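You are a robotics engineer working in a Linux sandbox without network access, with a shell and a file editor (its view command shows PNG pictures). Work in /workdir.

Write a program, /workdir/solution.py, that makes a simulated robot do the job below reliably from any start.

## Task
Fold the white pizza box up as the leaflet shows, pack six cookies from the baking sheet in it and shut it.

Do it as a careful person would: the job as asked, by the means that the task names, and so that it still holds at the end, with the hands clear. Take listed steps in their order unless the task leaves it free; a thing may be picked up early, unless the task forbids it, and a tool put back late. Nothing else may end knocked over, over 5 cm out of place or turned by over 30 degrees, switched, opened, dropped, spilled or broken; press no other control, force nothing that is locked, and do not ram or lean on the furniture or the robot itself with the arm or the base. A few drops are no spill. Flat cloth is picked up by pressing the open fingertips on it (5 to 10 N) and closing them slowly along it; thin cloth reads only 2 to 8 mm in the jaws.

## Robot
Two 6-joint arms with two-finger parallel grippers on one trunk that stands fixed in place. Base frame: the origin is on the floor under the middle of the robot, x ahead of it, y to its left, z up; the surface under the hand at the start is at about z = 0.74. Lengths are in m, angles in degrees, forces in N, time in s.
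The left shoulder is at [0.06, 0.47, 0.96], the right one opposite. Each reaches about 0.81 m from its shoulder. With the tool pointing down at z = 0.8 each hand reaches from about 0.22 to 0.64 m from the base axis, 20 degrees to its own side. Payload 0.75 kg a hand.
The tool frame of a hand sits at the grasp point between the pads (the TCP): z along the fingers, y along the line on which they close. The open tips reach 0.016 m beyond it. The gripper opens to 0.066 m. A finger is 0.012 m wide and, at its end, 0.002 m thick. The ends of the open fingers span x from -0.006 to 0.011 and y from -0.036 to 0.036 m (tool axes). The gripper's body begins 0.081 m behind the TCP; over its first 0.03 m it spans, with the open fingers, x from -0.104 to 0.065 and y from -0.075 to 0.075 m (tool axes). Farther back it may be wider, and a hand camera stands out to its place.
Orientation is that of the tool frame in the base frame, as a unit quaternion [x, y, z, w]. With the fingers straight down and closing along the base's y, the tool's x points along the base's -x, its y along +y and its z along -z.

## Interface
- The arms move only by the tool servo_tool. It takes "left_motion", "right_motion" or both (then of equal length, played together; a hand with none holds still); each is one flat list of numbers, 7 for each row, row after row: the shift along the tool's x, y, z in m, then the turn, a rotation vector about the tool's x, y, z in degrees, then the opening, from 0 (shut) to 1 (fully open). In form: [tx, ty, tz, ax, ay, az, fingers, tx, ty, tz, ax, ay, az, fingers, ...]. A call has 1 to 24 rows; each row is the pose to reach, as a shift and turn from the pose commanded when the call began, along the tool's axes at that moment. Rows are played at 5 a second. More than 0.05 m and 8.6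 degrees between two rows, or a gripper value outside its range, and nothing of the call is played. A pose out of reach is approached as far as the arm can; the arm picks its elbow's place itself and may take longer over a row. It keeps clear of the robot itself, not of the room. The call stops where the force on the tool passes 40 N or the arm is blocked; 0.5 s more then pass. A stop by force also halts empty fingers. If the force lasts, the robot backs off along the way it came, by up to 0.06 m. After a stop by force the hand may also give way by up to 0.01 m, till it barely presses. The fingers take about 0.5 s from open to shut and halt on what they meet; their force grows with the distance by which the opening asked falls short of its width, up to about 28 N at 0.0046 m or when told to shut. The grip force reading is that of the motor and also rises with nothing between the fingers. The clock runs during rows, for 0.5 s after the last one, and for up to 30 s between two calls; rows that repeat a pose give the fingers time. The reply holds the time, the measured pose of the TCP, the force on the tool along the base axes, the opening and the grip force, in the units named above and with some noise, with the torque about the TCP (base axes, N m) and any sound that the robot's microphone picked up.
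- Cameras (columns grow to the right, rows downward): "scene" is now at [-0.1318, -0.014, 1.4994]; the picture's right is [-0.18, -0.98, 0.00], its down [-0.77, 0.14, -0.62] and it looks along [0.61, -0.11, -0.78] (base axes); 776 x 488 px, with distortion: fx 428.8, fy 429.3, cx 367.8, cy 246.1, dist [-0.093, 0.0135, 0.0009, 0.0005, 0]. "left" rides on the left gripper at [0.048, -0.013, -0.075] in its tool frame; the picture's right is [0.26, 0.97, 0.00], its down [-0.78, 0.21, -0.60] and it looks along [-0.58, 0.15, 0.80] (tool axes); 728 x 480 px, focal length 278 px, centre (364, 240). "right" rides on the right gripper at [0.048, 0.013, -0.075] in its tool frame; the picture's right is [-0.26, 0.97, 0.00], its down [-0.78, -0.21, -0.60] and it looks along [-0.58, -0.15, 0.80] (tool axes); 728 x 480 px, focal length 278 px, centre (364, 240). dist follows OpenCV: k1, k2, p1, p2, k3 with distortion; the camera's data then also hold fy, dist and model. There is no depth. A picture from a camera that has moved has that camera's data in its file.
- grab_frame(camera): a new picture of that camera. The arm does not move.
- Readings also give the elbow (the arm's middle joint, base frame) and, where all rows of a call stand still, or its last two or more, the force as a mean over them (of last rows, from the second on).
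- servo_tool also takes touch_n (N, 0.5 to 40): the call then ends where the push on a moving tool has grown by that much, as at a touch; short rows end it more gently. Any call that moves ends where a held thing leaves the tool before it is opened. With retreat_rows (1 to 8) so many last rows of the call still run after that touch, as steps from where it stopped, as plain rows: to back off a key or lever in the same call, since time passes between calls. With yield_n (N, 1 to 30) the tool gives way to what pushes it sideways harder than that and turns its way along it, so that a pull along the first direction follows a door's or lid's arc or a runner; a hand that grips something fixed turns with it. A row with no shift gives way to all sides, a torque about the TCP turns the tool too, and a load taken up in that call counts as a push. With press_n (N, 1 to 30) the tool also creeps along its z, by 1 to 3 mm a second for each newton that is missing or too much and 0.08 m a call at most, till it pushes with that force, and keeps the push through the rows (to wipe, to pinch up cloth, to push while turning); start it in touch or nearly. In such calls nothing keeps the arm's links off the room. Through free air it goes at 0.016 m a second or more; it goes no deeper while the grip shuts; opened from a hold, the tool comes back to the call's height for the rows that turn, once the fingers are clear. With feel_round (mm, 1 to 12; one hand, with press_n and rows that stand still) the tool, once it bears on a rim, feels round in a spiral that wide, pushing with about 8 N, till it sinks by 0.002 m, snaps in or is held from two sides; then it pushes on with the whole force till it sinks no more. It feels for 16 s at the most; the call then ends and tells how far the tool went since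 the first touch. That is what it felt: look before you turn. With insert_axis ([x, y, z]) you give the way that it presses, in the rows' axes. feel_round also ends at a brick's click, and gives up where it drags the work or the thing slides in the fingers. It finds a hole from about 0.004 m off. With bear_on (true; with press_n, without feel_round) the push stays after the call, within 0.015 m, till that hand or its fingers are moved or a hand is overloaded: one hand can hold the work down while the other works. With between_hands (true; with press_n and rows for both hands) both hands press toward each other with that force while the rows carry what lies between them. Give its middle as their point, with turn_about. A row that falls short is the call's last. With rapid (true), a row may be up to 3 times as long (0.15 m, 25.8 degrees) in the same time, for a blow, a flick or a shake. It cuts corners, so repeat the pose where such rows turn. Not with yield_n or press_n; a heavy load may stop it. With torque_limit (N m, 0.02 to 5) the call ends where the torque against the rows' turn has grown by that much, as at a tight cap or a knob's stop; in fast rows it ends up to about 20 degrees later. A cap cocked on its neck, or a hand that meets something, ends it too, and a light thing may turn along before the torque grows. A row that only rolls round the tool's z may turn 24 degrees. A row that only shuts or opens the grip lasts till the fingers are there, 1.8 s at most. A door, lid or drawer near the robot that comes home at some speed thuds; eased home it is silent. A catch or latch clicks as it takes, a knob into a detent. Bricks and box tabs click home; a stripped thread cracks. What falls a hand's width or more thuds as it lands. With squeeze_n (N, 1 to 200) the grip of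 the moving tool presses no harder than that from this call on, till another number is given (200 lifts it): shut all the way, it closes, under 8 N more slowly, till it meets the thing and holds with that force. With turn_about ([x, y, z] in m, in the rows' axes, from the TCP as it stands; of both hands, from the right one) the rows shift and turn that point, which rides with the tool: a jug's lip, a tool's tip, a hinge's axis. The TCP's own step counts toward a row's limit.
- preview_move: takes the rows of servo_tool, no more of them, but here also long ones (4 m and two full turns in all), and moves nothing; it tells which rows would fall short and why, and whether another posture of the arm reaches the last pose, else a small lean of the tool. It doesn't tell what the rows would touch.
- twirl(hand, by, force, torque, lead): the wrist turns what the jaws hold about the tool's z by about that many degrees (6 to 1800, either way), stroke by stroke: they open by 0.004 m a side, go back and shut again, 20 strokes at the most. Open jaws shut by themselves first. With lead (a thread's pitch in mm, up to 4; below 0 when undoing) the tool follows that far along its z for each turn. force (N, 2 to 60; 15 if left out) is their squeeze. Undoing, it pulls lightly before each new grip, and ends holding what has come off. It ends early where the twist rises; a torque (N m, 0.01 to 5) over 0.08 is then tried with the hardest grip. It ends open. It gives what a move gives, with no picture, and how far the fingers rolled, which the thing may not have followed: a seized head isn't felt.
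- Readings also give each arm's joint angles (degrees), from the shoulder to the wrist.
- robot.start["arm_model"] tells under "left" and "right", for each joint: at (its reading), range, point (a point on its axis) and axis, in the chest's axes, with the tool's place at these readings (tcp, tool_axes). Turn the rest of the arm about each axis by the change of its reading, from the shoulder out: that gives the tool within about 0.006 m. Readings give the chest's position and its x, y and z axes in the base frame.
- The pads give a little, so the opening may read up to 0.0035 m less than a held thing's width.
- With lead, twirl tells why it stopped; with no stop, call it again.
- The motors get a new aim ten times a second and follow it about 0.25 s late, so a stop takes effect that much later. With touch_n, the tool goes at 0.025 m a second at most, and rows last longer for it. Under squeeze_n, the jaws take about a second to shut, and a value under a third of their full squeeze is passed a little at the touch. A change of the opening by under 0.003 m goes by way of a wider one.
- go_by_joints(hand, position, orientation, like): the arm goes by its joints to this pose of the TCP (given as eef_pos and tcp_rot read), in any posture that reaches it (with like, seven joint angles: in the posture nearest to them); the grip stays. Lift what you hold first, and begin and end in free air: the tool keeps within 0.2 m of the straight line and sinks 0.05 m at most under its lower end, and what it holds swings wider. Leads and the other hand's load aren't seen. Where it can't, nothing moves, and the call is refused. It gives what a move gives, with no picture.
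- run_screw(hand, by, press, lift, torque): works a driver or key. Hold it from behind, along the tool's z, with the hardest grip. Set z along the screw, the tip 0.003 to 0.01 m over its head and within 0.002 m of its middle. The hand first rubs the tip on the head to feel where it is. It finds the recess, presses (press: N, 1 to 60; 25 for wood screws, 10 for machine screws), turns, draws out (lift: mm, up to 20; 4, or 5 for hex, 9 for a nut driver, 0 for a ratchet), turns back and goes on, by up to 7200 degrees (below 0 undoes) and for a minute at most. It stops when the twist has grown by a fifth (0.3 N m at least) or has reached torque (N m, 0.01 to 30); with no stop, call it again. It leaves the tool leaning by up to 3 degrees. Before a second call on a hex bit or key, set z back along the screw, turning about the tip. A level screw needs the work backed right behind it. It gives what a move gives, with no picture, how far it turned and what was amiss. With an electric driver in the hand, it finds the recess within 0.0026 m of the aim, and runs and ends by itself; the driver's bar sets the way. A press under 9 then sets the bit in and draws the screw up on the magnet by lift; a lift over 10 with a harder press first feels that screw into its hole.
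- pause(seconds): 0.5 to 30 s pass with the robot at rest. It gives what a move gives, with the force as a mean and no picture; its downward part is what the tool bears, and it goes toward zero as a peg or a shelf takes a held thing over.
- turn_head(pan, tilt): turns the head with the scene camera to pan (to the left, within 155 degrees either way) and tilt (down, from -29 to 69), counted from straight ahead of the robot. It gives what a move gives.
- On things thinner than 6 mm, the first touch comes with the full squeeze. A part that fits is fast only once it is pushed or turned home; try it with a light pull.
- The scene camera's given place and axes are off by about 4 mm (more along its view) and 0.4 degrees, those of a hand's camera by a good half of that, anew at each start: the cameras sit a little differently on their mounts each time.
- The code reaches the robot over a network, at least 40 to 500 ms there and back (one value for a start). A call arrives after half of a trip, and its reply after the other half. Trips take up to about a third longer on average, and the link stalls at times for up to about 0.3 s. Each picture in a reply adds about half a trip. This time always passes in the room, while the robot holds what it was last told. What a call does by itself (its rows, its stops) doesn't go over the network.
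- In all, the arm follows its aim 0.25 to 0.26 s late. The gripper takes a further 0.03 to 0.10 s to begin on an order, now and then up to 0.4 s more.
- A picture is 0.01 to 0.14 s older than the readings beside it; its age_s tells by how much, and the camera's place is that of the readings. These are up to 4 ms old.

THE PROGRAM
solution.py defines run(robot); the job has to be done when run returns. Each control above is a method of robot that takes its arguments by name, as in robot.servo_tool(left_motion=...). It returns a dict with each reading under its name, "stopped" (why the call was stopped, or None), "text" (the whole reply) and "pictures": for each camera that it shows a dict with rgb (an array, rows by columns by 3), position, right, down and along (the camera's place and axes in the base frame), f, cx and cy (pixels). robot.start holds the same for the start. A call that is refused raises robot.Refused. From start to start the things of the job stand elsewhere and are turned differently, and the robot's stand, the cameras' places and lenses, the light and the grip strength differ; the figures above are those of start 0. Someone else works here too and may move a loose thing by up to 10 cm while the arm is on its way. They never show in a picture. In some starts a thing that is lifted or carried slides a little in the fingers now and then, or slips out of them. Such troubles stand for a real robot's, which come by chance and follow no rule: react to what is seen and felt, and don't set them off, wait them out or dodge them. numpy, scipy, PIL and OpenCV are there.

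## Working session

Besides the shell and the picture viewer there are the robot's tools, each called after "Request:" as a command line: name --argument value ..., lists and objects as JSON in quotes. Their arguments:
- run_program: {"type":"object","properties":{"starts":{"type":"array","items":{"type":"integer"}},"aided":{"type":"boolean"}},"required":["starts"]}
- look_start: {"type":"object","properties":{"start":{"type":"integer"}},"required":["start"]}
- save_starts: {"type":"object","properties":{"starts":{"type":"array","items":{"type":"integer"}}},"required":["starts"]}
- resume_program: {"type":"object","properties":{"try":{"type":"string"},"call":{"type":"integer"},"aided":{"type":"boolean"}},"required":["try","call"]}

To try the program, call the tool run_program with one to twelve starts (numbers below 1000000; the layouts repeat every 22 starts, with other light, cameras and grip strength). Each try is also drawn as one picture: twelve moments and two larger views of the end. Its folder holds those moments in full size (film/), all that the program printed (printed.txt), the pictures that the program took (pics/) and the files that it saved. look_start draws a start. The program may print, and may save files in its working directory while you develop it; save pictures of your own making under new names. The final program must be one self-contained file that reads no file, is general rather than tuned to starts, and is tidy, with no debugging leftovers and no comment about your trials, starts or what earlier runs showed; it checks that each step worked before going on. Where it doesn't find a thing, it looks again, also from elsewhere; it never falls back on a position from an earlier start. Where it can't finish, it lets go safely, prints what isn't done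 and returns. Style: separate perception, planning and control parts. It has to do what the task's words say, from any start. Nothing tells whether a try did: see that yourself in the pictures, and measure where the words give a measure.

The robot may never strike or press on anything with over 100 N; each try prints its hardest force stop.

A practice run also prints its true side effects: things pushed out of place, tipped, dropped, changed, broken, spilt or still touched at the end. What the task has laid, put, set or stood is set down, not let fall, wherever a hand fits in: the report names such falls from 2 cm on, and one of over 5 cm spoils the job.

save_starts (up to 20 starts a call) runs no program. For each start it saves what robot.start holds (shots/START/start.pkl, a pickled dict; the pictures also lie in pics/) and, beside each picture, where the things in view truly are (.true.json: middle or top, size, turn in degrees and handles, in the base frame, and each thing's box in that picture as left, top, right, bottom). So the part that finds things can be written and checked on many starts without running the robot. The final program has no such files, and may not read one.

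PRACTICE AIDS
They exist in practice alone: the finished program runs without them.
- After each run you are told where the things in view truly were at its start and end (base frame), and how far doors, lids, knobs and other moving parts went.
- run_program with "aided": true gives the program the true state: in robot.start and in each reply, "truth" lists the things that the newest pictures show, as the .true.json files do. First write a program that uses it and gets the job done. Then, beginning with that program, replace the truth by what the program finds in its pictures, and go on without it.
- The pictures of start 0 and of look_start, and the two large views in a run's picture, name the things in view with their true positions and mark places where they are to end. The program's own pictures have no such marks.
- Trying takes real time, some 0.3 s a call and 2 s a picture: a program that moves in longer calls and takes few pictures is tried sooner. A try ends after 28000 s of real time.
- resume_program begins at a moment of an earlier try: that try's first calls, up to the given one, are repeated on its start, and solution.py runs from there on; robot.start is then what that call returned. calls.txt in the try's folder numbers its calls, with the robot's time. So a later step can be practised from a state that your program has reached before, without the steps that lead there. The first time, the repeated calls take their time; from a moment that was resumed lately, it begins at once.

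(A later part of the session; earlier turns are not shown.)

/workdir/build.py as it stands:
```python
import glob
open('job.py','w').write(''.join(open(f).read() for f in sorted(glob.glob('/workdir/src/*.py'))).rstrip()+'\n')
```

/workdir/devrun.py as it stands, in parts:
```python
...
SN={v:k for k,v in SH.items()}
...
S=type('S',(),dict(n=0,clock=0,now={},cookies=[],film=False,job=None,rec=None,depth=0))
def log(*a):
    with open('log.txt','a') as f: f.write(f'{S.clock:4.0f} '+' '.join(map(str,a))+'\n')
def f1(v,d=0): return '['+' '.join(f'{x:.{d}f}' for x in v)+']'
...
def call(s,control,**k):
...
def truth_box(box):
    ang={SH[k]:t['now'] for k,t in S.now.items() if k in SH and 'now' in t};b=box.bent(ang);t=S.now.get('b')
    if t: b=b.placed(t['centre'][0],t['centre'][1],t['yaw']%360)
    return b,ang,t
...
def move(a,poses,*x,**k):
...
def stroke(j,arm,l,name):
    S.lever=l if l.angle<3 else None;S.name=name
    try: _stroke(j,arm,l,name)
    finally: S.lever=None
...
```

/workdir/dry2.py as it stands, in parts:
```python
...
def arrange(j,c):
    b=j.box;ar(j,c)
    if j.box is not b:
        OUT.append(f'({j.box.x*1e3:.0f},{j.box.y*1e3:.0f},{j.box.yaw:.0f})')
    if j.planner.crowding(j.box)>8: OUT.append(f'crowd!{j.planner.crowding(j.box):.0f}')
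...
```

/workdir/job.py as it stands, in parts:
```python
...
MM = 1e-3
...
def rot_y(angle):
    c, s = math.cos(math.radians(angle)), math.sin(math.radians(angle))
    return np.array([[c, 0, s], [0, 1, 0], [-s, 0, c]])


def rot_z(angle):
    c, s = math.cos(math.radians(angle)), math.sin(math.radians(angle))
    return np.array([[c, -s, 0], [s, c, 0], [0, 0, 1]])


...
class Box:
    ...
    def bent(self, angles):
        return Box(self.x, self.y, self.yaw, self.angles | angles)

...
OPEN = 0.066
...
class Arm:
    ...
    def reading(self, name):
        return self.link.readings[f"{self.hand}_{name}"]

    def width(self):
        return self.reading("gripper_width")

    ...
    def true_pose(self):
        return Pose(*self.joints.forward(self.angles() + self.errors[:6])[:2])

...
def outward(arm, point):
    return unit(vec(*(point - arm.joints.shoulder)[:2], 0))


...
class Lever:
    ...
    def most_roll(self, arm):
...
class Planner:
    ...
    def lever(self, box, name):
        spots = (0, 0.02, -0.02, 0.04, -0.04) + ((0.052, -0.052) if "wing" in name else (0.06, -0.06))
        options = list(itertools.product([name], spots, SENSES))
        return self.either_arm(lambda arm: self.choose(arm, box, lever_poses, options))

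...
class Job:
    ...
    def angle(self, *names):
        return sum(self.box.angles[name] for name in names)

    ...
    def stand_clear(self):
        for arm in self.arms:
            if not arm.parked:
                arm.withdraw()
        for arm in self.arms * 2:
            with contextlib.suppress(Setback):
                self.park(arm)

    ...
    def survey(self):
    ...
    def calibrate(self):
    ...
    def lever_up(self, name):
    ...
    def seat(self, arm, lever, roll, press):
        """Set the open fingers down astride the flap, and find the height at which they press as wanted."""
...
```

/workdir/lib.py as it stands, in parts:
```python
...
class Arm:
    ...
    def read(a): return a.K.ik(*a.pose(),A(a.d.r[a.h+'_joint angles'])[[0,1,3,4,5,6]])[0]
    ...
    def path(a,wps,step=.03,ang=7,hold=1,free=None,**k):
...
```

View /workdir/v/a.png

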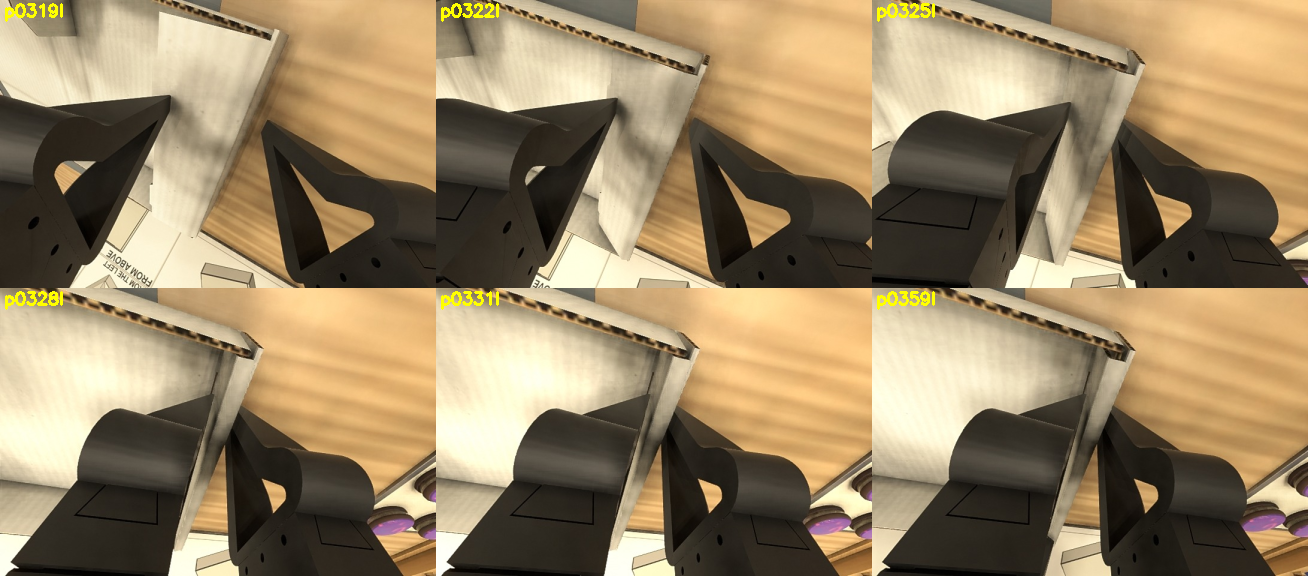

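```bash
cd /workdir && cat > variant.py <<'E'
# experiment: creep at small angles, and squeeze
S.k=0
def xstroke(j,arm,lever,name):
    V=[(14,17,9,20),(21,20,25,0),(14,17,6,20),(21,20,12,10),(14,17,25,0)][(S.k+S.start)%5];S.k+=1
    sq,press,peak,wait=V;roll=-2.6
    j.seat(arm,lever,roll,press)
    far=lever.axes[:,0]@outward(arm,lever.origin);inward=MM*(4+2*far)
    rolls,widths,angs=lever.stroke(roll,peak+lever.angle+.4,lever.most_roll(arm))
    grip=max(widths[0]-0.023,0.012)
    def pose(angle,shift,force): return lever.pose(angle,np.interp(angle,rolls,widths),0,shift)._replace(opening=grip,press=force)
    load=lambda a:press+max(0,a)*.45
    arm.move([pose(roll,0,press)],hold=3,squeeze_n=8)
    arm.move([pose(roll,inward,press)],hold=2,squeeze_n=sq)
    widths=widths+np.clip(arm.width()-widths[0],-4*MM,4*MM);end=rolls[-1]
    up=np.r_[roll+0.4*np.arange(1,7),np.arange(roll+3.4,end-.5,1.2),end];out=[]
    def note():
        S.now={};j.link.call('grab_frame',camera=arm.hand);out.append(f"{truth_box(j.box)[1].get(name,-9):.1f}/w{arm.width()*1e3:.0f}g{arm.reading('grip_force'):.0f}")
    note()
    for part in [up[:8]]+[up[i:i+3] for i in range(8,len(up),3)]:
        arm.move([pose(a,inward,load(a)) for a in part],hold=1);note()
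    if wait: j.link.wait(wait);note()
    down=np.linspace(end,roll+3,int(end/6)+2)[1:]
    arm.move([pose(a,0,load(a)*min(1,.2+a/20)) for a in down]+[lever.pose(roll+3,widths[0],MM)._replace(opening=grip),lever.pose(roll+3,OPEN,MM)])
    note();log('X',SN[name],V,' '.join(out))
Job.stroke=xstroke
def xrun(j):
    j.survey();j.calibrate()
    for name in ('left side','right side','left wing','right wing','flap'):
        for i in range(3):
            if j.angle(name)>=3: break
            try:
                if j.planner.lever(j.box,name).cost>25: j.arrange(lambda box:j.planner.lever(box,name).cost)
                j.lever_up(name)
            except Setback as e: log('!!',e);j.stand_clear();break
Job.run=xrun
E
cp devrun.py solution.py; python3 build.py; time python3 dry2.py 14 0 | tail -5
```

```text
14 25s/972s (366,-183,149) ls rs lbe rbe (370,-183,180) lfe (355,-198,180) rfe fw (340,-168,180) roll(0,0.05,1,0)c2/1/1 llw (340,-93,180) lf rlw (430,-93,180) pack cl0/15 cr0/0 cl0/15 cr0/0 cl0/15 cr0/0 cl10/25 cl10/25 cl0/15 shut 0 tuck(12,0,25,-1)c1 bs(10,0,-90)c1
0 31s/940s (443,-223,199) rs ls (400,-223,180) lbe rbe lfe (385,-238,180) rfe fw (355,-163,180) roll(0,0.05,1,0)c2/1/1 llw (340,-88,180) lf rlw (430,-88,180) pack cr5/0 cl0/10 cr0/0 cl0/10 cr0/0 cl10/25 cl10/25 cl0/10 shut 0 tuck(12,0,25,-1)c1 bs(10,0,-90)c1
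real	0m57.790s
user	0m57.513s
sys	0m0.448s
```

Request:
run_program --starts '[14,12,4,9]' --aided true

```text
start 14: the program ran to its end; ended at 488 s after 295 calls; force stops 1, the hardest at 40 N; side effects: none; picture: runs/060_start14/film.png
truly, at the start (base frame, m): white pizza box middle [0.366, -0.183, 0.741], turned 149.0 degrees; cookie middle [0.462, 0.171, 0.753], turned -24.0 degrees; white pizza box inside top [0.365, -0.185, 0.743], turned 149.0 degrees; cookie middle [0.304, 0.261, 0.753], turned 86.0 degrees; cookie middle [0.467, 0.251, 0.753], turned -74.0 degrees; cookie middle [0.38, 0.176, 0.753], turned -124.0 degrees; cookie middle [0.298, 0.182, 0.753], turned 136.0 degrees; cookie middle [0.386, 0.256, 0.753], turned -174.0 degrees; white pizza box right side middle [0.263, -0.12, 0.741], turned to 0.0 degrees (shut 90.0, open 0.0); white pizza box right front ear middle [0.33, -0.011, 0.741], turned to 0.0 degrees (shut 90.0, open 0.0); white pizza box front wall middle [0.431, -0.076, 0.741], turned to -0.0 degrees (shut 90.0, open 0.0); white pizza box wall top middle [0.446, -0.052, 0.741], turned to -0.0 degrees (shut 90.0, open 0.0); white pizza box inner wall middle [0.46, -0.029, 0.741], turned to 0.0 degrees (shut 90.0, open 0.0); stand pillar middle [0.516, 0.352, 0.789], turned -90.0 degrees; white pizza box back wall middle [0.3, -0.29, 0.741], turned to -0.0 degrees (shut 90.0, open 0.0); stand pillar middle [0.568, 0.352, 0.789], turned -90.0 degrees
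truly, at the end (base frame, m): white pizza box middle [0.442, -0.153, 0.742], turned 158.0 degrees; cookie middle [0.462, 0.171, 0.753], turned -24.0 degrees; white pizza box inside top [0.441, -0.155, 0.743], turned 158.0 degrees; cookie middle [0.304, 0.261, 0.753], turned 86.0 degrees; cookie middle [0.467, 0.251, 0.753], turned -74.0 degrees; cookie middle [0.38, 0.176, 0.753], turned -124.0 degrees; cookie middle [0.298, 0.182, 0.753], turned 136.0 degrees; cookie middle [0.386, 0.256, 0.753], turned -174.0 degrees; white pizza box lid flap middle [0.304, -0.488, 0.744], turned to 7.6 degrees (shut 90.0, open 0.0); white pizza box lid middle [0.348, -0.381, 0.741], turned to 0.1 degrees (shut 90.0, open 0.0); white pizza box right lid wing middle [0.244, -0.341, 0.742], turned to 0.5 degrees (shut 90.0, open 0.0); white pizza box left lid wing middle [0.449, -0.426, 0.743], turned to 3.6 degrees (shut 90.0, open 0.0); stand pillar middle [0.516, 0.352, 0.789], turned -90.0 degrees; pink ice cream ball middle [0.526, 0.44, 0.771], turned -20.0 degrees; white pizza box back wall middle [0.394, -0.269, 0.742], turned to -0.2 degrees (shut 90.0, open 0.0); purple t-shirt middle [0.339, -0.707, 0.771]
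truly, parts that move: white pizza box right side turns from 90 (shut) to 0 (open) degrees: 0 at the start, 0 to 24.1 on the way, 6.2 at the end; white pizza box right front ear turns from 90 (shut) to 0 (open) degrees: 0 at the start, 0 to 0.1 on the way, 0.1 at the end; white pizza box front wall turns from 90 (shut) to 0 (open) degrees: -0 at the start, -0 to 0.3 on the way, 0.2 at the end; white pizza box wall top turns from 90 (shut) to 0 (open) degrees: -0 at the start, -0 to 0.3 on the way, 0.2 at the end; white pizza box inner wall turns from 90 (shut) to 0 (open) degrees: 0 at the start, 0 to 0 on the way, 0 at the end; white pizza box back wall turns from 90 (shut) to 0 (open) degrees: -0 at the start, -0.2 to 0.1 on the way, -0.2 at the end; white pizza box left side turns from 90 (shut) to 0 (open) degrees: 0 at the start, 0 to 26.4 on the way, 11.4 at the end; white pizza box left front ear turns from 90 (shut) to 0 (open) degrees: -0 at the start, -0 to -0 on the way, -0 at the end
Done: the box is folded, packed with six cookies and shut.

start 12: the program ran to its end; ended at 600 s after 316 calls; force stops 0; side effects: none; picture: runs/060_start12/film.png
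truly, at the start (base frame, m): white pizza box middle [0.399, -0.096, 0.741], turned -178.0 degrees; cookie middle [0.349, 0.362, 0.753], turned 68.0 degrees; white pizza box inside top [0.399, -0.097, 0.743], turned -178.0 degrees; cookie middle [0.375, 0.284, 0.753], turned 168.0 degrees; cookie middle [0.425, 0.387, 0.753], turned 18.0 degrees; cookie middle [0.401, 0.207, 0.753], turned -92.0 degrees; cookie middle [0.451, 0.31, 0.753], turned 118.0 degrees; cookie middle [0.477, 0.232, 0.753], turned -142.0 degrees; white pizza box right front ear middle [0.274, 0.028, 0.741], turned to -0.0 degrees (shut 90.0, open 0.0); white pizza box front wall middle [0.395, 0.03, 0.741], turned to -0.0 degrees (shut 90.0, open 0.0); white pizza box wall top middle [0.394, 0.057, 0.741], turned to -0.0 degrees (shut 90.0, open 0.0); white pizza box right side middle [0.278, -0.099, 0.741], turned to 0.0 degrees (shut 90.0, open 0.0); white pizza box inner wall middle [0.393, 0.084, 0.741], turned to 0.0 degrees (shut 90.0, open 0.0); white pizza box left front ear middle [0.515, 0.035, 0.741], turned to -0.0 degrees (shut 90.0, open 0.0); white pizza box right back ear middle [0.282, -0.225, 0.741], turned to 0.0 degrees (shut 90.0, open 0.0); white pizza box left side middle [0.519, -0.092, 0.741], turned to 0.0 degrees (shut 90.0, open 0.0)
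truly, at the end (base frame, m): white pizza box middle [0.432, -0.074, 0.742], turned -179.0 degrees; cookie middle [0.349, 0.362, 0.753], turned 68.0 degrees; white pizza box inside top [0.432, -0.075, 0.743], turned -179.0 degrees; cookie middle [0.375, 0.284, 0.753], turned 168.0 degrees; cookie middle [0.425, 0.387, 0.753], turned 18.0 degrees; cookie middle [0.401, 0.207, 0.753], turned -92.0 degrees; cookie middle [0.451, 0.31, 0.753], turned 118.0 degrees; cookie middle [0.477, 0.232, 0.753], turned -142.0 degrees; white pizza box right lid wing middle [0.327, -0.325, 0.742], turned to 0.9 degrees (shut 90.0, open 0.0); white pizza box lid flap middle [0.44, -0.436, 0.744], turned to 7.2 degrees (shut 90.0, open 0.0); purple t-shirt middle [0.389, -0.657, 0.771]; white pizza box lid middle [0.437, -0.32, 0.742], turned to -0.0 degrees (shut 90.0, open 0.0); baking sheet middle [0.413, 0.297, 0.742], turned -162.0 degrees; stand pillar middle [0.566, 0.402, 0.789], turned -90.0 degrees; white pizza box right back ear middle [0.315, -0.201, 0.742], turned to 0.0 degrees (shut 90.0, open 0.0); pink ice cream ball middle [0.576, 0.49, 0.771], turned -20.0 degrees
truly, parts that move: white pizza box right front ear turns from 90 (shut) to 0 (open) degrees: -0 at the start, -0 to 0.2 on the way, 0.1 at the end; white pizza box front wall turns from 90 (shut) to 0 (open) degrees: -0 at the start, -0.1 to 0.2 on the way, 0.1 at the end; white pizza box wall top turns from 90 (shut) to 0 (open) degrees: -0 at the start, -0 to 0.3 on the way, 0.2 at the end; white pizza box right side turns from 90 (shut) to 0 (open) degrees: 0 at the start, 0 to 11 on the way, 0.7 at the end; white pizza box inner wall turns from 90 (shut) to 0 (open) degrees: 0 at the start, 0 to 0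 on the way, -0 at the end; white pizza box left front ear turns from 90 (shut) to 0 (open) degrees: -0 at the start, -0 to -0 on the way, 0 at the end; white pizza box right back ear turns from 90 (shut) to 0 (open) degrees: 0 at the start, 0 to 0.1 on the way, 0 at the end; white pizza box left side turns from 90 (shut) to 0 (open) degrees: 0 at the start, 0 to 14.9 on the way, 0.1 at the end
Done: the box is folded, packed with six cookies and shut.

start 4: the program ran to its end; ended at 422 s after 271 calls; force stops 2, the hardest at 40 N; side effects: none; picture: runs/060_start4/film.png
truly, at the start (base frame, m): white pizza box middle [0.381, -0.119, 0.741], turned 179.0 degrees; cookie middle [0.47, 0.293, 0.753], turned -70.0 degrees; white pizza box inside top [0.381, -0.121, 0.743], turned 179.0 degrees; cookie middle [0.306, 0.292, 0.753], turned 90.0 degrees; cookie middle [0.307, 0.212, 0.753], turned 140.0 degrees; cookie middle [0.388, 0.293, 0.753], turned -170.0 degrees; cookie middle [0.471, 0.213, 0.753], turned -20.0 degrees; cookie middle [0.389, 0.213, 0.753], turned -120.0 degrees; stand pillar middle [0.466, 0.402, 0.789], turned -90.0 degrees; stand pillar middle [0.518, 0.402, 0.789], turned -90.0 degrees; baking sheet middle [0.389, 0.253, 0.742], turned -90.0 degrees; wafer roll middle [0.566, 0.402, 0.783], turned -90.0 degrees; pink ice cream ball middle [0.476, 0.49, 0.771], turned -20.0 degrees; wafer roll middle [0.602, 0.402, 0.783], turned -90.0 degrees; purple ice cream ball middle [0.546, 0.49, 0.771], turned 120.0 degrees; white pizza box right front ear middle [0.263, 0.011, 0.741], turned to -0.0 degrees (shut 90.0, open 0.0)
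truly, at the end (base frame, m): white pizza box middle [0.398, -0.103, 0.742], turned 178.0 degrees; cookie middle [0.47, 0.293, 0.753], turned -70.0 degrees; white pizza box inside top [0.398, -0.105, 0.743], turned 178.0 degrees; cookie middle [0.306, 0.292, 0.753], turned 90.0 degrees; cookie middle [0.307, 0.212, 0.753], turned 140.0 degrees; cookie middle [0.388, 0.293, 0.753], turned -170.0 degrees; cookie middle [0.471, 0.213, 0.753], turned -20.0 degrees; cookie middle [0.389, 0.213, 0.753], turned -120.0 degrees; white pizza box lid flap middle [0.386, -0.465, 0.744], turned to 7.2 degrees (shut 90.0, open 0.0); white pizza box right lid wing middle [0.279, -0.349, 0.742], turned to 1.7 degrees (shut 90.0, open 0.0); stand pillar middle [0.466, 0.402, 0.789], turned -90.0 degrees; white pizza box lid middle [0.39, -0.349, 0.741], turned to 0.0 degrees (shut 90.0, open 0.0); pink ice cream ball middle [0.476, 0.49, 0.771], turned -20.0 degrees; purple t-shirt middle [0.289, -0.657, 0.771]; stand pillar middle [0.518, 0.402, 0.789], turned -90.0 degrees; white pizza box right back ear middle [0.274, -0.224, 0.744], turned to 0.1 degrees (shut 90.0, open 0.0)
truly, parts that move: white pizza box right front ear turns from 90 (shut) to 0 (open) degrees: -0 at the start, -0 to -0 on the way, 0 at the end; white pizza box right side turns from 90 (shut) to 0 (open) degrees: 0 at the start, 0 to 20.1 on the way, 5.5 at the end; white pizza box front wall turns from 90 (shut) to 0 (open) degrees: -0 at the start, -0.1 to 0.4 on the way, 0.4 at the end; white pizza box lid flap turns from 90 (shut) to 0 (open) degrees: 0 at the start, 0 to 27.6 on the way, 7.2 at the end; white pizza box right lid wing turns from 90 (shut) to 0 (open) degrees: 0 at the start, 0 to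 12.8 on the way, 1.7 at the end; white pizza box lid turns from 90 (shut) to 0 (open) degrees: 0 at the start, -0.2 to 0.1 on the way, 0 at the end; white pizza box left lid wing turns from 90 (shut) to 0 (open) degrees: 0 at the start, 0 to 16.1 on the way, 4.9 at the end; white pizza box back wall turns from 90 (shut) to 0 (open) degrees: -0 at the start, -0.1 to 0.2 on the way, -0 at the end
Done: the box is folded, packed with six cookies and shut.

start 9: the program ran to its end; ended at 465 s after 266 calls; force stops 1, the hardest at 42 N; side effects: none; picture: runs/060_start9/film.png
truly, at the start (base frame, m): white pizza box middle [0.368, -0.261, 0.741], turned -169.0 degrees; cookie middle [0.306, 0.07, 0.753], turned 174.0 degrees; white pizza box inside top [0.369, -0.262, 0.743], turned -169.0 degrees; cookie middle [0.465, 0.108, 0.753], turned -26.0 degrees; cookie middle [0.484, 0.03, 0.753], turned -76.0 degrees; cookie middle [0.404, 0.011, 0.753], turned 24.0 degrees; cookie middle [0.325, -0.008, 0.753], turned 124.0 degrees; cookie middle [0.386, 0.089, 0.753], turned 74.0 degrees; baking sheet middle [0.395, 0.05, 0.742], turned 104.0 degrees; white pizza box back wall middle [0.392, -0.384, 0.741], turned to -0.0 degrees (shut 90.0, open 0.0); white pizza box left side middle [0.487, -0.238, 0.741], turned to 0.0 degrees (shut 90.0, open 0.0); white pizza box left back ear middle [0.51, -0.36, 0.741], turned to 0.0 degrees (shut 90.0, open 0.0); white pizza box inner wall middle [0.334, -0.084, 0.741], turned to 0.0 degrees (shut 90.0, open 0.0); stand pillar middle [0.466, 0.252, 0.789], turned -90.0 degrees; box leaflet middle [0.656, -0.245, 0.873], turned -91.0 degrees; white pizza box right side middle [0.25, -0.284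, 0.741], turned to 0.0 degrees (shut 90.0, open 0.0)
truly, at the end (base frame, m): white pizza box middle [0.375, -0.247, 0.742], turned -171.0 degrees; cookie middle [0.306, 0.07, 0.753], turned 173.0 degrees; white pizza box inside top [0.375, -0.248, 0.743], turned -171.0 degrees; cookie middle [0.465, 0.108, 0.753], turned -27.0 degrees; cookie middle [0.484, 0.031, 0.753], turned -77.0 degrees; cookie middle [0.404, 0.011, 0.753], turned 24.0 degrees; cookie middle [0.325, -0.008, 0.753], turned 123.0 degrees; cookie middle [0.386, 0.089, 0.753], turned 73.0 degrees; white pizza box right lid wing middle [0.302, -0.51, 0.744], turned to 6.3 degrees (shut 90.0, open 0.0); white pizza box right back ear middle [0.274, -0.388, 0.744], turned to 0.2 degrees (shut 90.0, open 0.0); white pizza box lid middle [0.411, -0.49, 0.741], turned to 0.0 degrees (shut 90.0, open 0.0); white pizza box back wall middle [0.394, -0.371, 0.742], turned to -0.0 degrees (shut 90.0, open 0.0); pink ice cream ball middle [0.476, 0.34, 0.771], turned -20.0 degrees; white pizza box right side middle [0.256, -0.264, 0.743], turned to 4.5 degrees (shut 90.0, open 0.0); white pizza box lid flap middle [0.429, -0.605, 0.744], turned to 8.1 degrees (shut 90.0, open 0.0); white pizza box left lid wing middle [0.522, -0.477, 0.744], turned to 6.7 degrees (shut 90.0, open 0.0)
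truly, parts that move: white pizza box back wall turns from 90 (shut) to 0 (open) degrees: -0 at the start, -0.1 to 0.4 on the way, -0 at the end; white pizza box left side turns from 90 (shut) to 0 (open) degrees: 0 at the start, 0 to 24.1 on the way, 6 at the end; white pizza box left back ear turns from 90 (shut) to 0 (open) degrees: 0 at the start, 0 to 0 on the way, -0 at the end; white pizza box inner wall turns from 90 (shut) to 0 (open) degrees: 0 at the start, 0 to 0 on the way, -0 at the end; white pizza box right side turns from 90 (shut) to 0 (open) degrees: 0 at the start, 0 to 19.7 on the way, 4.5 at the end; white pizza box right back ear turns from 90 (shut) to 0 (open) degrees: 0 at the start, 0 to 0.3 on the way, 0.2 at the end; white pizza box front wall turns from 90 (shut) to 0 (open) degrees: -0 at the start, -0 to 0.4 on the way, 0.4 at the end; white pizza box right lid wing turns from 90 (shut) to 0 (open) degrees: 0 at the start, 0 to 19 on the way, 6.3 at the end
Done: the box is folded, packed with six cookies and shut.
```

```bash
cd /workdir; for s in 14 12 4 9; do echo == $s; grep -h " X \|!!\|STOP" runs/060_start$s/log.txt | cut -c1-170; done
```

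```text
== 14
 125 X ls (14, 17, 25, 0) 0.1/w63g12 5.8/w63g12 10.6/w62g11 0.1/w38g0 0.1/w38g0 0.1/w37g0 0.1/w66g0
 161 X ls (14, 17, 9, 20) 0.1/w62g12 6.2/w62g11 9.0/w62g12 9.2/w62g12 0.8/w66g0
 185 STOP stopped in row 4 (right hand): the force on the tool passed its limit at 40 N (the readings are from after the stop); the commanded pose is now the me
 226 X rs (14, 17, 6, 20) 0.1/w61g12 5.7/w60g13 5.8/w60g12 0.9/w66g0
 256 X rs (21, 20, 12, 10) 1.0/w59g19 6.8/w59g18 11.4/w58g18 12.3/w51g13 11.5/w45g18 0.6/w66g0
 280 X rs (14, 17, 25, 0) 0.7/w60g12 6.1/w59g12 10.7/w59g13 15.1/w59g12 19.9/w58g13 24.1/w56g12 5.8/w66g0
 322 X llw (14, 17, 9, 20) 0.7/w60g11 7.9/w60g12 9.6/w60g12 9.7/w60g13 0.7/w66g0
 344 X llw (21, 20, 25, 0) 1.4/w61g19 8.1/w61g18 14.1/w61g19 19.0/w60g18 3.8/w40g0 3.8/w38g0 2.0/w66g0
 414 X rlw (14, 17, 6, 20) 0.8/w59g12 6.4/w59g12 6.5/w58g12 0.5/w66g0
 416 !! the right wing cannot be seen
 454 X lf (21, 20, 12, 10) 0.7/w60g19 8.0/w60g18 13.3/w59g19 13.2/w59g17 0.4/w66g0
 477 X lf (14, 17, 25, 0) 0.5/w60g12 7.9/w60g13 13.5/w59g12 19.2/w59g11 24.4/w58g12 27.5/w58g12 7.6/w66g0
 479 !! Done: the box is folded, packed with six cookies and shut.
== 12
 160 X ls (14, 17, 6, 20) 1.3/w62g15 6.8/w61g14 6.9/w61g13 1.1/w66g0
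 194 X ls (21, 20, 12, 10) 2.1/w61g18 8.0/w61g19 12.1/w60g18 14.8/w60g17 14.9/w60g16 0.1/w66g0
 222 X ls (14, 17, 25, 0) 1.3/w62g15 7.0/w61g14 11.6/w61g14 0.1/w39g2 0.1/w39g0 0.1/w38g0 0.1/w66g0
 270 X rs (14, 17, 9, 20) 0.2/w57g12 5.9/w58g15 8.9/w57g14 9.0/w57g13 0.7/w66g0
 301 X rs (21, 20, 25, 0) 1.0/w60g19 6.7/w60g19 11.0/w54g20 0.1/w37g0 0.1/w37g0 0.1/w36g0 0.1/w36g0 0.1/w66g0
 341 X rs (14, 17, 6, 20) 0.2/w60g12 5.9/w60g14 6.0/w60g14 0.9/w66g0
 378 X llw (21, 20, 12, 10) 1.6/w64g19 8.6/w64g18 13.0/w64g17 13.1/w64g16 0.3/w66g0
 407 X llw (14, 17, 25, 0) 2.0/w62g12 8.7/w62g14 0.4/w40g3 0.4/w38g1 0.4/w38g0 0.4/w38g0 0.4/w66g0
 449 X llw (14, 17, 9, 20) 1.7/w63g12 8.7/w63g14 10.4/w63g13 10.5/w62g13 1.1/w66g0
 482 X rlw (21, 20, 25, 0) 0.9/w58g19 7.4/w58g19 13.0/w58g17 0.2/w39g0 0.2/w38g1 0.2/w66g0
 522 X rlw (14, 17, 6, 20) 0.5/w58g12 6.1/w58g14 6.3/w57g14 0.7/w66g0
 554 X rlw (21, 20, 12, 10) 1.4/w58g19 8.3/w57g18 12.5/w57g18 12.6/w57g17 0.9/w66g0
 588 X lf (14, 17, 25, 0) 0.5/w61g13 7.9/w60g13 13.8/w60g14 18.9/w59g13 24.6/w59g14 25.8/w58g12 7.2/w66g0
 590 !! Done: the box is folded, packed with six cookies and shut.
== 4
 126 X ls (14, 17, 25, 0) 1.0/w62g13 6.8/w62g13 11.1/w61g12 15.6/w61g13 1.3/w38g0 1.3/w38g0 1.3/w66g0
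 164 X ls (14, 17, 9, 20) 2.4/w61g14 8.3/w61g13 12.2/w61g12 12.4/w60g13 3.6/w66g0
 202 STOP stopped in row 4 (right hand): the force on the tool passed its limit at 40 N (the readings are from after the stop); the commanded pose is now the me
 243 X llw (14, 17, 6, 20) 1.9/w60g13 6.9/w60g13 6.9/w60g12 1.2/w66g0
 270 X llw (21, 20, 12, 10) 2.6/w62g19 9.4/w62g18 16.0/w61g17 16.1/w61g16 5.0/w66g0
 295 X rlw (14, 17, 25, 0) 0.6/w58g13 7.1/w58g12 12.4/w58g12 0.1/w38g1 0.1/w38g0 0.1/w66g0
 304 STOP stopped in row 2 (right hand): the force on the tool passed its limit at 40 N (the readings are from after the stop); the commanded pose is now the me
 324 X rlw (21, 20, 25, 0) 0.4/w58g19 7.2/w58g18 12.8/w57g17 1.7/w39g0 1.7/w38g0 1.3/w66g0
 364 X lf (14, 17, 6, 20) 0.3/w61g13 7.1/w61g12 7.1/w60g13 0.7/w66g0
 391 X lf (21, 20, 12, 10) 0.6/w62g19 8.0/w61g16 14.2/w60g19 14.2/w59g17 0.7/w66g0
 413 X lf (14, 17, 25, 0) 1.0/w63g14 8.1/w62g13 13.8/w62g14 19.9/w61g13 25.7/w61g13 27.6/w60g12 7.2/w66g0
 415 !! Done: the box is folded, packed with six cookies and shut.
== 9
 138 X ls (14, 17, 25, 0) 1.0/w58g14 7.0/w57g13 11.1/w57g12 15.4/w57g14 19.6/w57g13 24.1/w56g14 2.8/w66g0
 151 STOP stopped in row 2 (right hand): the force on the tool passed its limit at 42 N (the readings are from after the stop); the commanded pose is now the me
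 177 X rs (21, 20, 25, 0) 0.8/w58g19 6.5/w58g18 11.2/w58g18 15.3/w58g17 19.7/w57g16 5.1/w40g0 4.2/w65g0
 224 X llw (14, 17, 6, 20) 1.6/w59g14 6.5/w59g13 6.5/w59g12 1.2/w66g0
 255 X llw (21, 20, 12, 10) 2.9/w58g20 9.0/w58g18 14.6/w58g18 14.7/w57g16 0.5/w66g0
 280 X llw (14, 17, 25, 0) 1.6/w55g13 7.7/w55g12 12.4/w55g12 17.7/w55g12 22.8/w54g14 24.4/w54g13 6.4/w65g0
 330 X rlw (14, 17, 9, 20) 0.4/w60g13 7.6/w59g12 9.3/w59g13 0.5/w39g1 0.5/w66g0
 354 X rlw (21, 20, 25, 0) 1.3/w60g19 8.3/w60g18 13.5/w60g17 19.0/w60g16 4.4/w38g0 3.7/w66g0
 392 X rlw (14, 17, 6, 20) 4.6/w59g13 10.4/w60g13 10.5/w59g12 6.4/w66g0
 428 X lf (21, 20, 12, 10) 0.9/w62g19 8.1/w62g17 13.1/w61g18 13.2/w61g16 0.7/w66g0
 453 X lf (14, 17, 25, 0) 1.0/w62g14 8.0/w62g12 14.0/w62g14 19.2/w61g13 24.8/w61g13 28.0/w60g12 8.1/w66g0
 455 !! Done: the box is folded, packed with six cookies and shut.
```

```bash
cd /workdir && grep -n " L \| X " runs/060_start14/log.txt | head -14 | cut -c1-120; ls runs/060_start14/p00[5-7]*r.jpg | tr '\n' ' ' | sed 's/runs.060_start14.//g'; python3 - <<'E'
import cv2,glob,numpy as np
fs=sorted(glob.glob('/workdir/runs/060_start14/p00[5-7]*r.jpg'))
ims=[cv2.imread(f) for f in fs[1:5]]
cv2.imwrite('/workdir/v/a.png',np.vstack([np.hstack(ims[:2]),np.hstack(ims[2:4])]))
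E
```

```text
39: 125 X ls (14, 17, 25, 0) 0.1/w63g12 5.8/w63g12 10.6/w62g11 0.1/w38g0 0.1/w38g0 0.1/w37g0 0.1/w66g0
42: 161 X ls (14, 17, 9, 20) 0.1/w62g12 6.2/w62g11 9.0/w62g12 9.2/w62g12 0.8/w66g0
50: 226 X rs (14, 17, 6, 20) 0.1/w61g12 5.7/w60g13 5.8/w60g12 0.9/w66g0
53: 256 X rs (21, 20, 12, 10) 1.0/w59g19 6.8/w59g18 11.4/w58g18 12.3/w51g13 11.5/w45g18 0.6/w66g0
56: 280 X rs (14, 17, 25, 0) 0.7/w60g12 6.1/w59g12 10.7/w59g13 15.1/w59g12 19.9/w58g13 24.1/w56g12 5.8/w66g0
61: 322 X llw (14, 17, 9, 20) 0.7/w60g11 7.9/w60g12 9.6/w60g12 9.7/w60g13 0.7/w66g0
64: 344 X llw (21, 20, 25, 0) 1.4/w61g19 8.1/w61g18 14.1/w61g19 19.0/w60g18 3.8/w40g0 3.8/w38g0 2.0/w66g0
72: 414 X rlw (14, 17, 6, 20) 0.8/w59g12 6.4/w59g12 6.5/w58g12 0.5/w66g0
78: 454 X lf (21, 20, 12, 10) 0.7/w60g19 8.0/w60g18 13.3/w59g19 13.2/w59g17 0.4/w66g0
81: 477 X lf (14, 17, 25, 0) 0.5/w60g12 7.9/w60g13 13.5/w59g12 19.2/w59g11 24.4/w58g12 27.5/w58g12 7.6/w66g0
p0052r.jpg p0059r.jpg p0061r.jpg p0063r.jpg p0065r.jpg p0067r.jpg p0069r.jpg p0071r.jpg p0074r.jpg 
```

View /workdir/v/a.png

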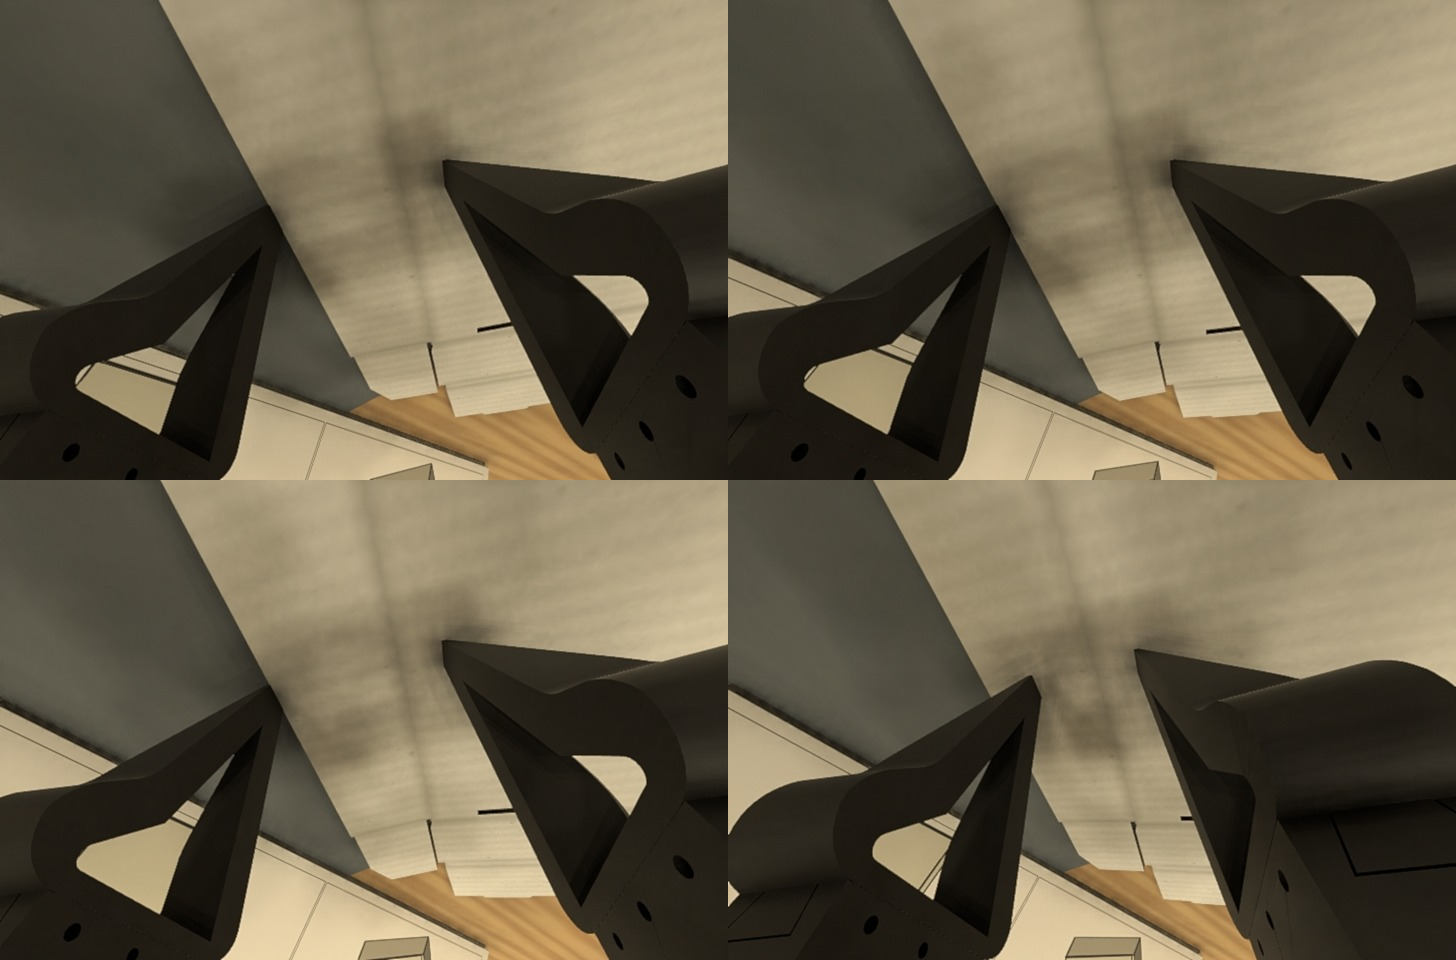

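```bash
cd /workdir && cat > t33.py <<'E'
import cv2,glob,numpy as np,sys,re,os
# rows of zoomed fingertips for each experiment line
run=sys.argv[1];rows=[]
L=open(f'runs/{run}/log.txt').read().split('\n')
fs=sorted(int(f[-9:-5]) for f in glob.glob(f'runs/{run}/p*r.jpg') if not os.path.exists(f'runs/{run}/p{int(f[-9:-5])-1:04d}s.jpg'))
k=0
for i,l in enumerate(L):
    if ' X ' in l:
        n=len(re.findall('/w',l));nx=int(re.search(r'look#(\d+)',[x for x in L[i:] if 'look#' in x][0]).group(1));mine=[f for f in fs if f<nx][-n:]
        if str(k) in sys.argv[2:]:
            ims=[];vals=l.split(')')[1].split()
            for f,v in list(zip(mine,vals))[:5]:
                im=cv2.imread(f'runs/{run}/p{f:04d}r.jpg');left=l.split()[2] in('ls','llw','lf')
                x,y=(275,218) if left else (448,172)
                c=im[y-28:y+28,x-22:x+22].astype(float);c=(255*(c/255)**.55).astype(np.uint8);c=cv2.resize(c,None,fx=6,fy=6,interpolation=cv2.INTER_CUBIC);cv2.putText(c,l.split()[2]+' '+v,(4,16),0,.55,(0,255,255),2);ims.append(c)
            rows.append(np.hstack(ims+[ims[0]*0]*(5-len(ims))))
        k+=1
cv2.imwrite('v/a.png',np.vstack(rows))
E
python3 t33.py 060_start14 0 6 9
```

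```text
(no output)
```

View /workdir/v/a.png

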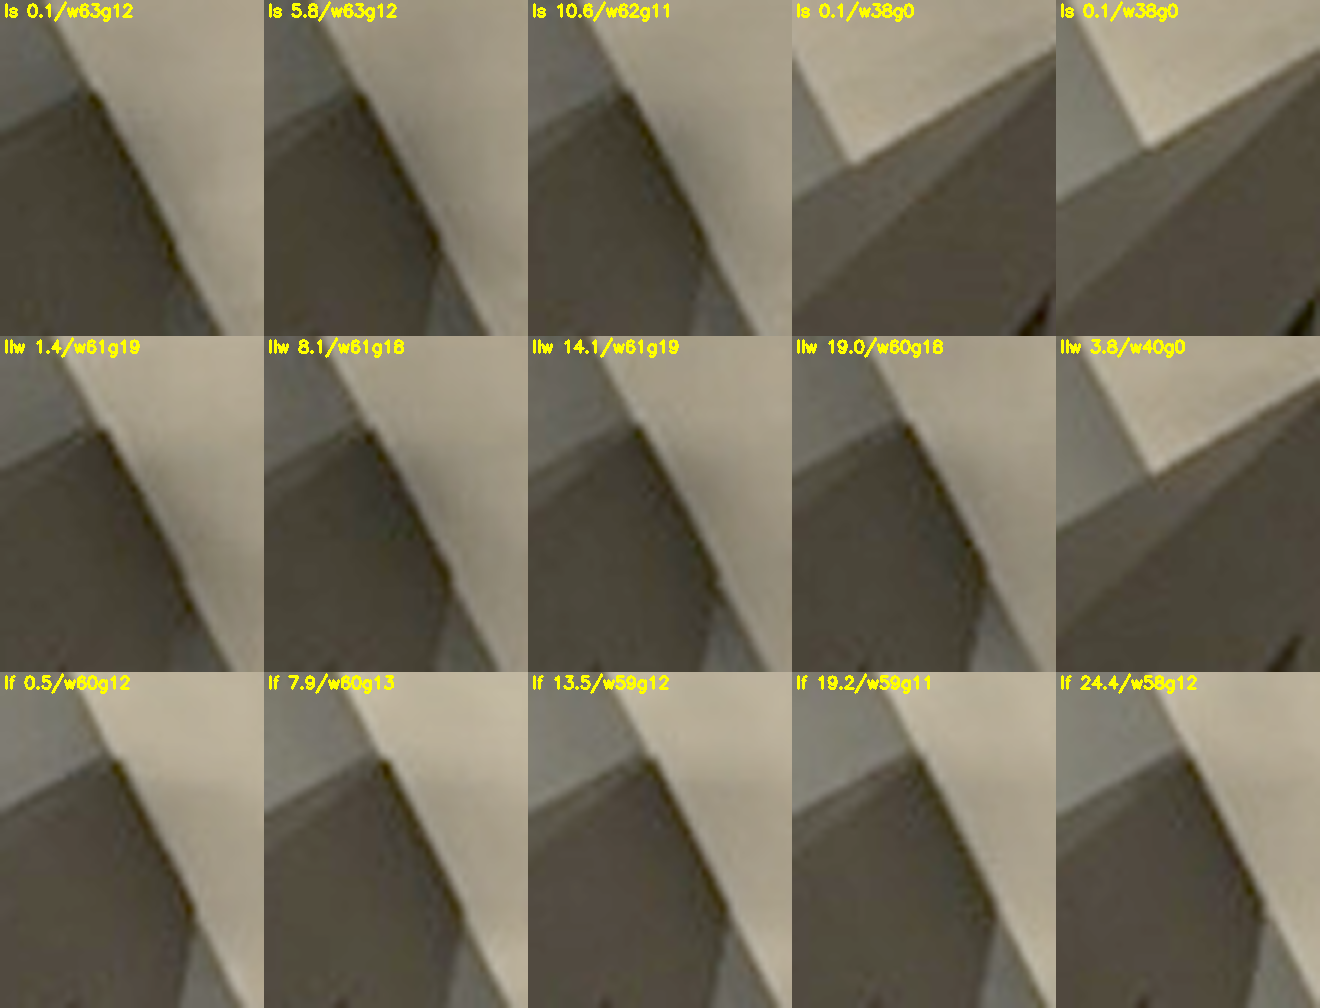

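```bash
cd /workdir; cat > variant.py <<'E'
VS=[dict(),dict(sq=8),dict(dip=3.6),dict(dip=1.6),dict(side=3),dict(side=-3),dict(yaw=4),dict(side=3,yaw=4),dict(side=-3,yaw=-4),dict(side=3,yaw=-4),dict(inset=7),dict(nudge=0)]
class XL(Lever):
    def __init__(s,*a):
        super().__init__(*a)
        if 'inset' in S.V: s.inset=S.V['inset']*MM
    def pose(s,*a):
        p=super().pose(*a);return p._replace(axes=p.axes@rot_y(S.V.get('side',0))@rot_z(S.V.get('yaw',0)*s.sense))
S.V={};job.Lever=XL
def xstroke(j,arm,lever,name):
    V=S.V;sq=V.get('sq',14);press=17;roll=-V.get('dip',2.6)
    j.seat(arm,lever,roll,press)
    far=lever.axes[:,0]@outward(arm,lever.origin);inward=MM*(V.get('nudge',4)+2*far)
    lever.angle=0
    rolls,widths,angs=lever.stroke(roll,13,lever.most_roll(arm))
    grip=max(widths[0]-0.023,0.012)
    def pose(angle,shift,force): return lever.pose(angle,np.interp(angle,rolls,widths),0,shift)._replace(opening=grip,press=force)
    load=lambda a:press+max(0,a)*.45
    arm.move([pose(roll,0,press)],hold=3,squeeze_n=8)
    arm.move([pose(roll,inward,press)],hold=2,squeeze_n=sq)
    w0=arm.width();F=arm.reading('force')@lever.axes;t=np.degrees(np.arcsin(arm.true_pose().axes[2,1]*lever.sense))
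    widths=widths+np.clip(w0-widths[0],-4*MM,4*MM);end=rolls[-1]
    up=np.r_[roll+0.4*np.arange(1,7),np.arange(roll+3.4,end-.5,1.2),end];out=[]
    arm.move([pose(a,inward,load(a)) for a in up],hold=1)
    S.now={};j.link.call('grab_frame',camera=arm.hand);a=truth_box(j.box)[1].get(name,-9);last=99
    if arm.width()>w0-5*MM:
        last=sq
        for s in (10,8,6,4.5,3,2):
            if s>=sq: continue
            arm.move([pose(end,inward,load(end))],hold=3,squeeze_n=s)
            out.append(f"{arm.width()*1e3:.1f}g{arm.reading('grip_force'):.0f}")
            if arm.width()<w0-4*MM: break
            last=s
    down=np.linspace(end,roll+3,int(end/6)+2)[1:]
    arm.move([pose(a,0,load(a)*min(1,.2+a/20)) for a in down]+[lever.pose(roll+3,widths[0],MM)._replace(opening=grip),lever.pose(roll+3,OPEN,MM)],squeeze_n=8)
    log('X',SN[name],VS.index(V),last,f'a{a:.1f} w{w0*1e3:.1f} t{t:.1f}',f1(F),' '.join(out))
Job.stroke=xstroke
def xrun(j):
    j.survey();j.calibrate()
    for k in range(4):
        name=('left side','right side')[k%2]
        for i in range(6):
            S.V=VS[(k//2*6+i+S.start*5)%12]
            try:
                j.eyes.box=j.box.bent({name:0})
                if j.planner.lever(j.box,name).cost>25: j.arrange(lambda box:j.planner.lever(box,name).cost)
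                j.lever_up(name)
            except Setback as e: log('!!',e);j.stand_clear()
Job.run=xrun
E
```

```text
(no output)
```

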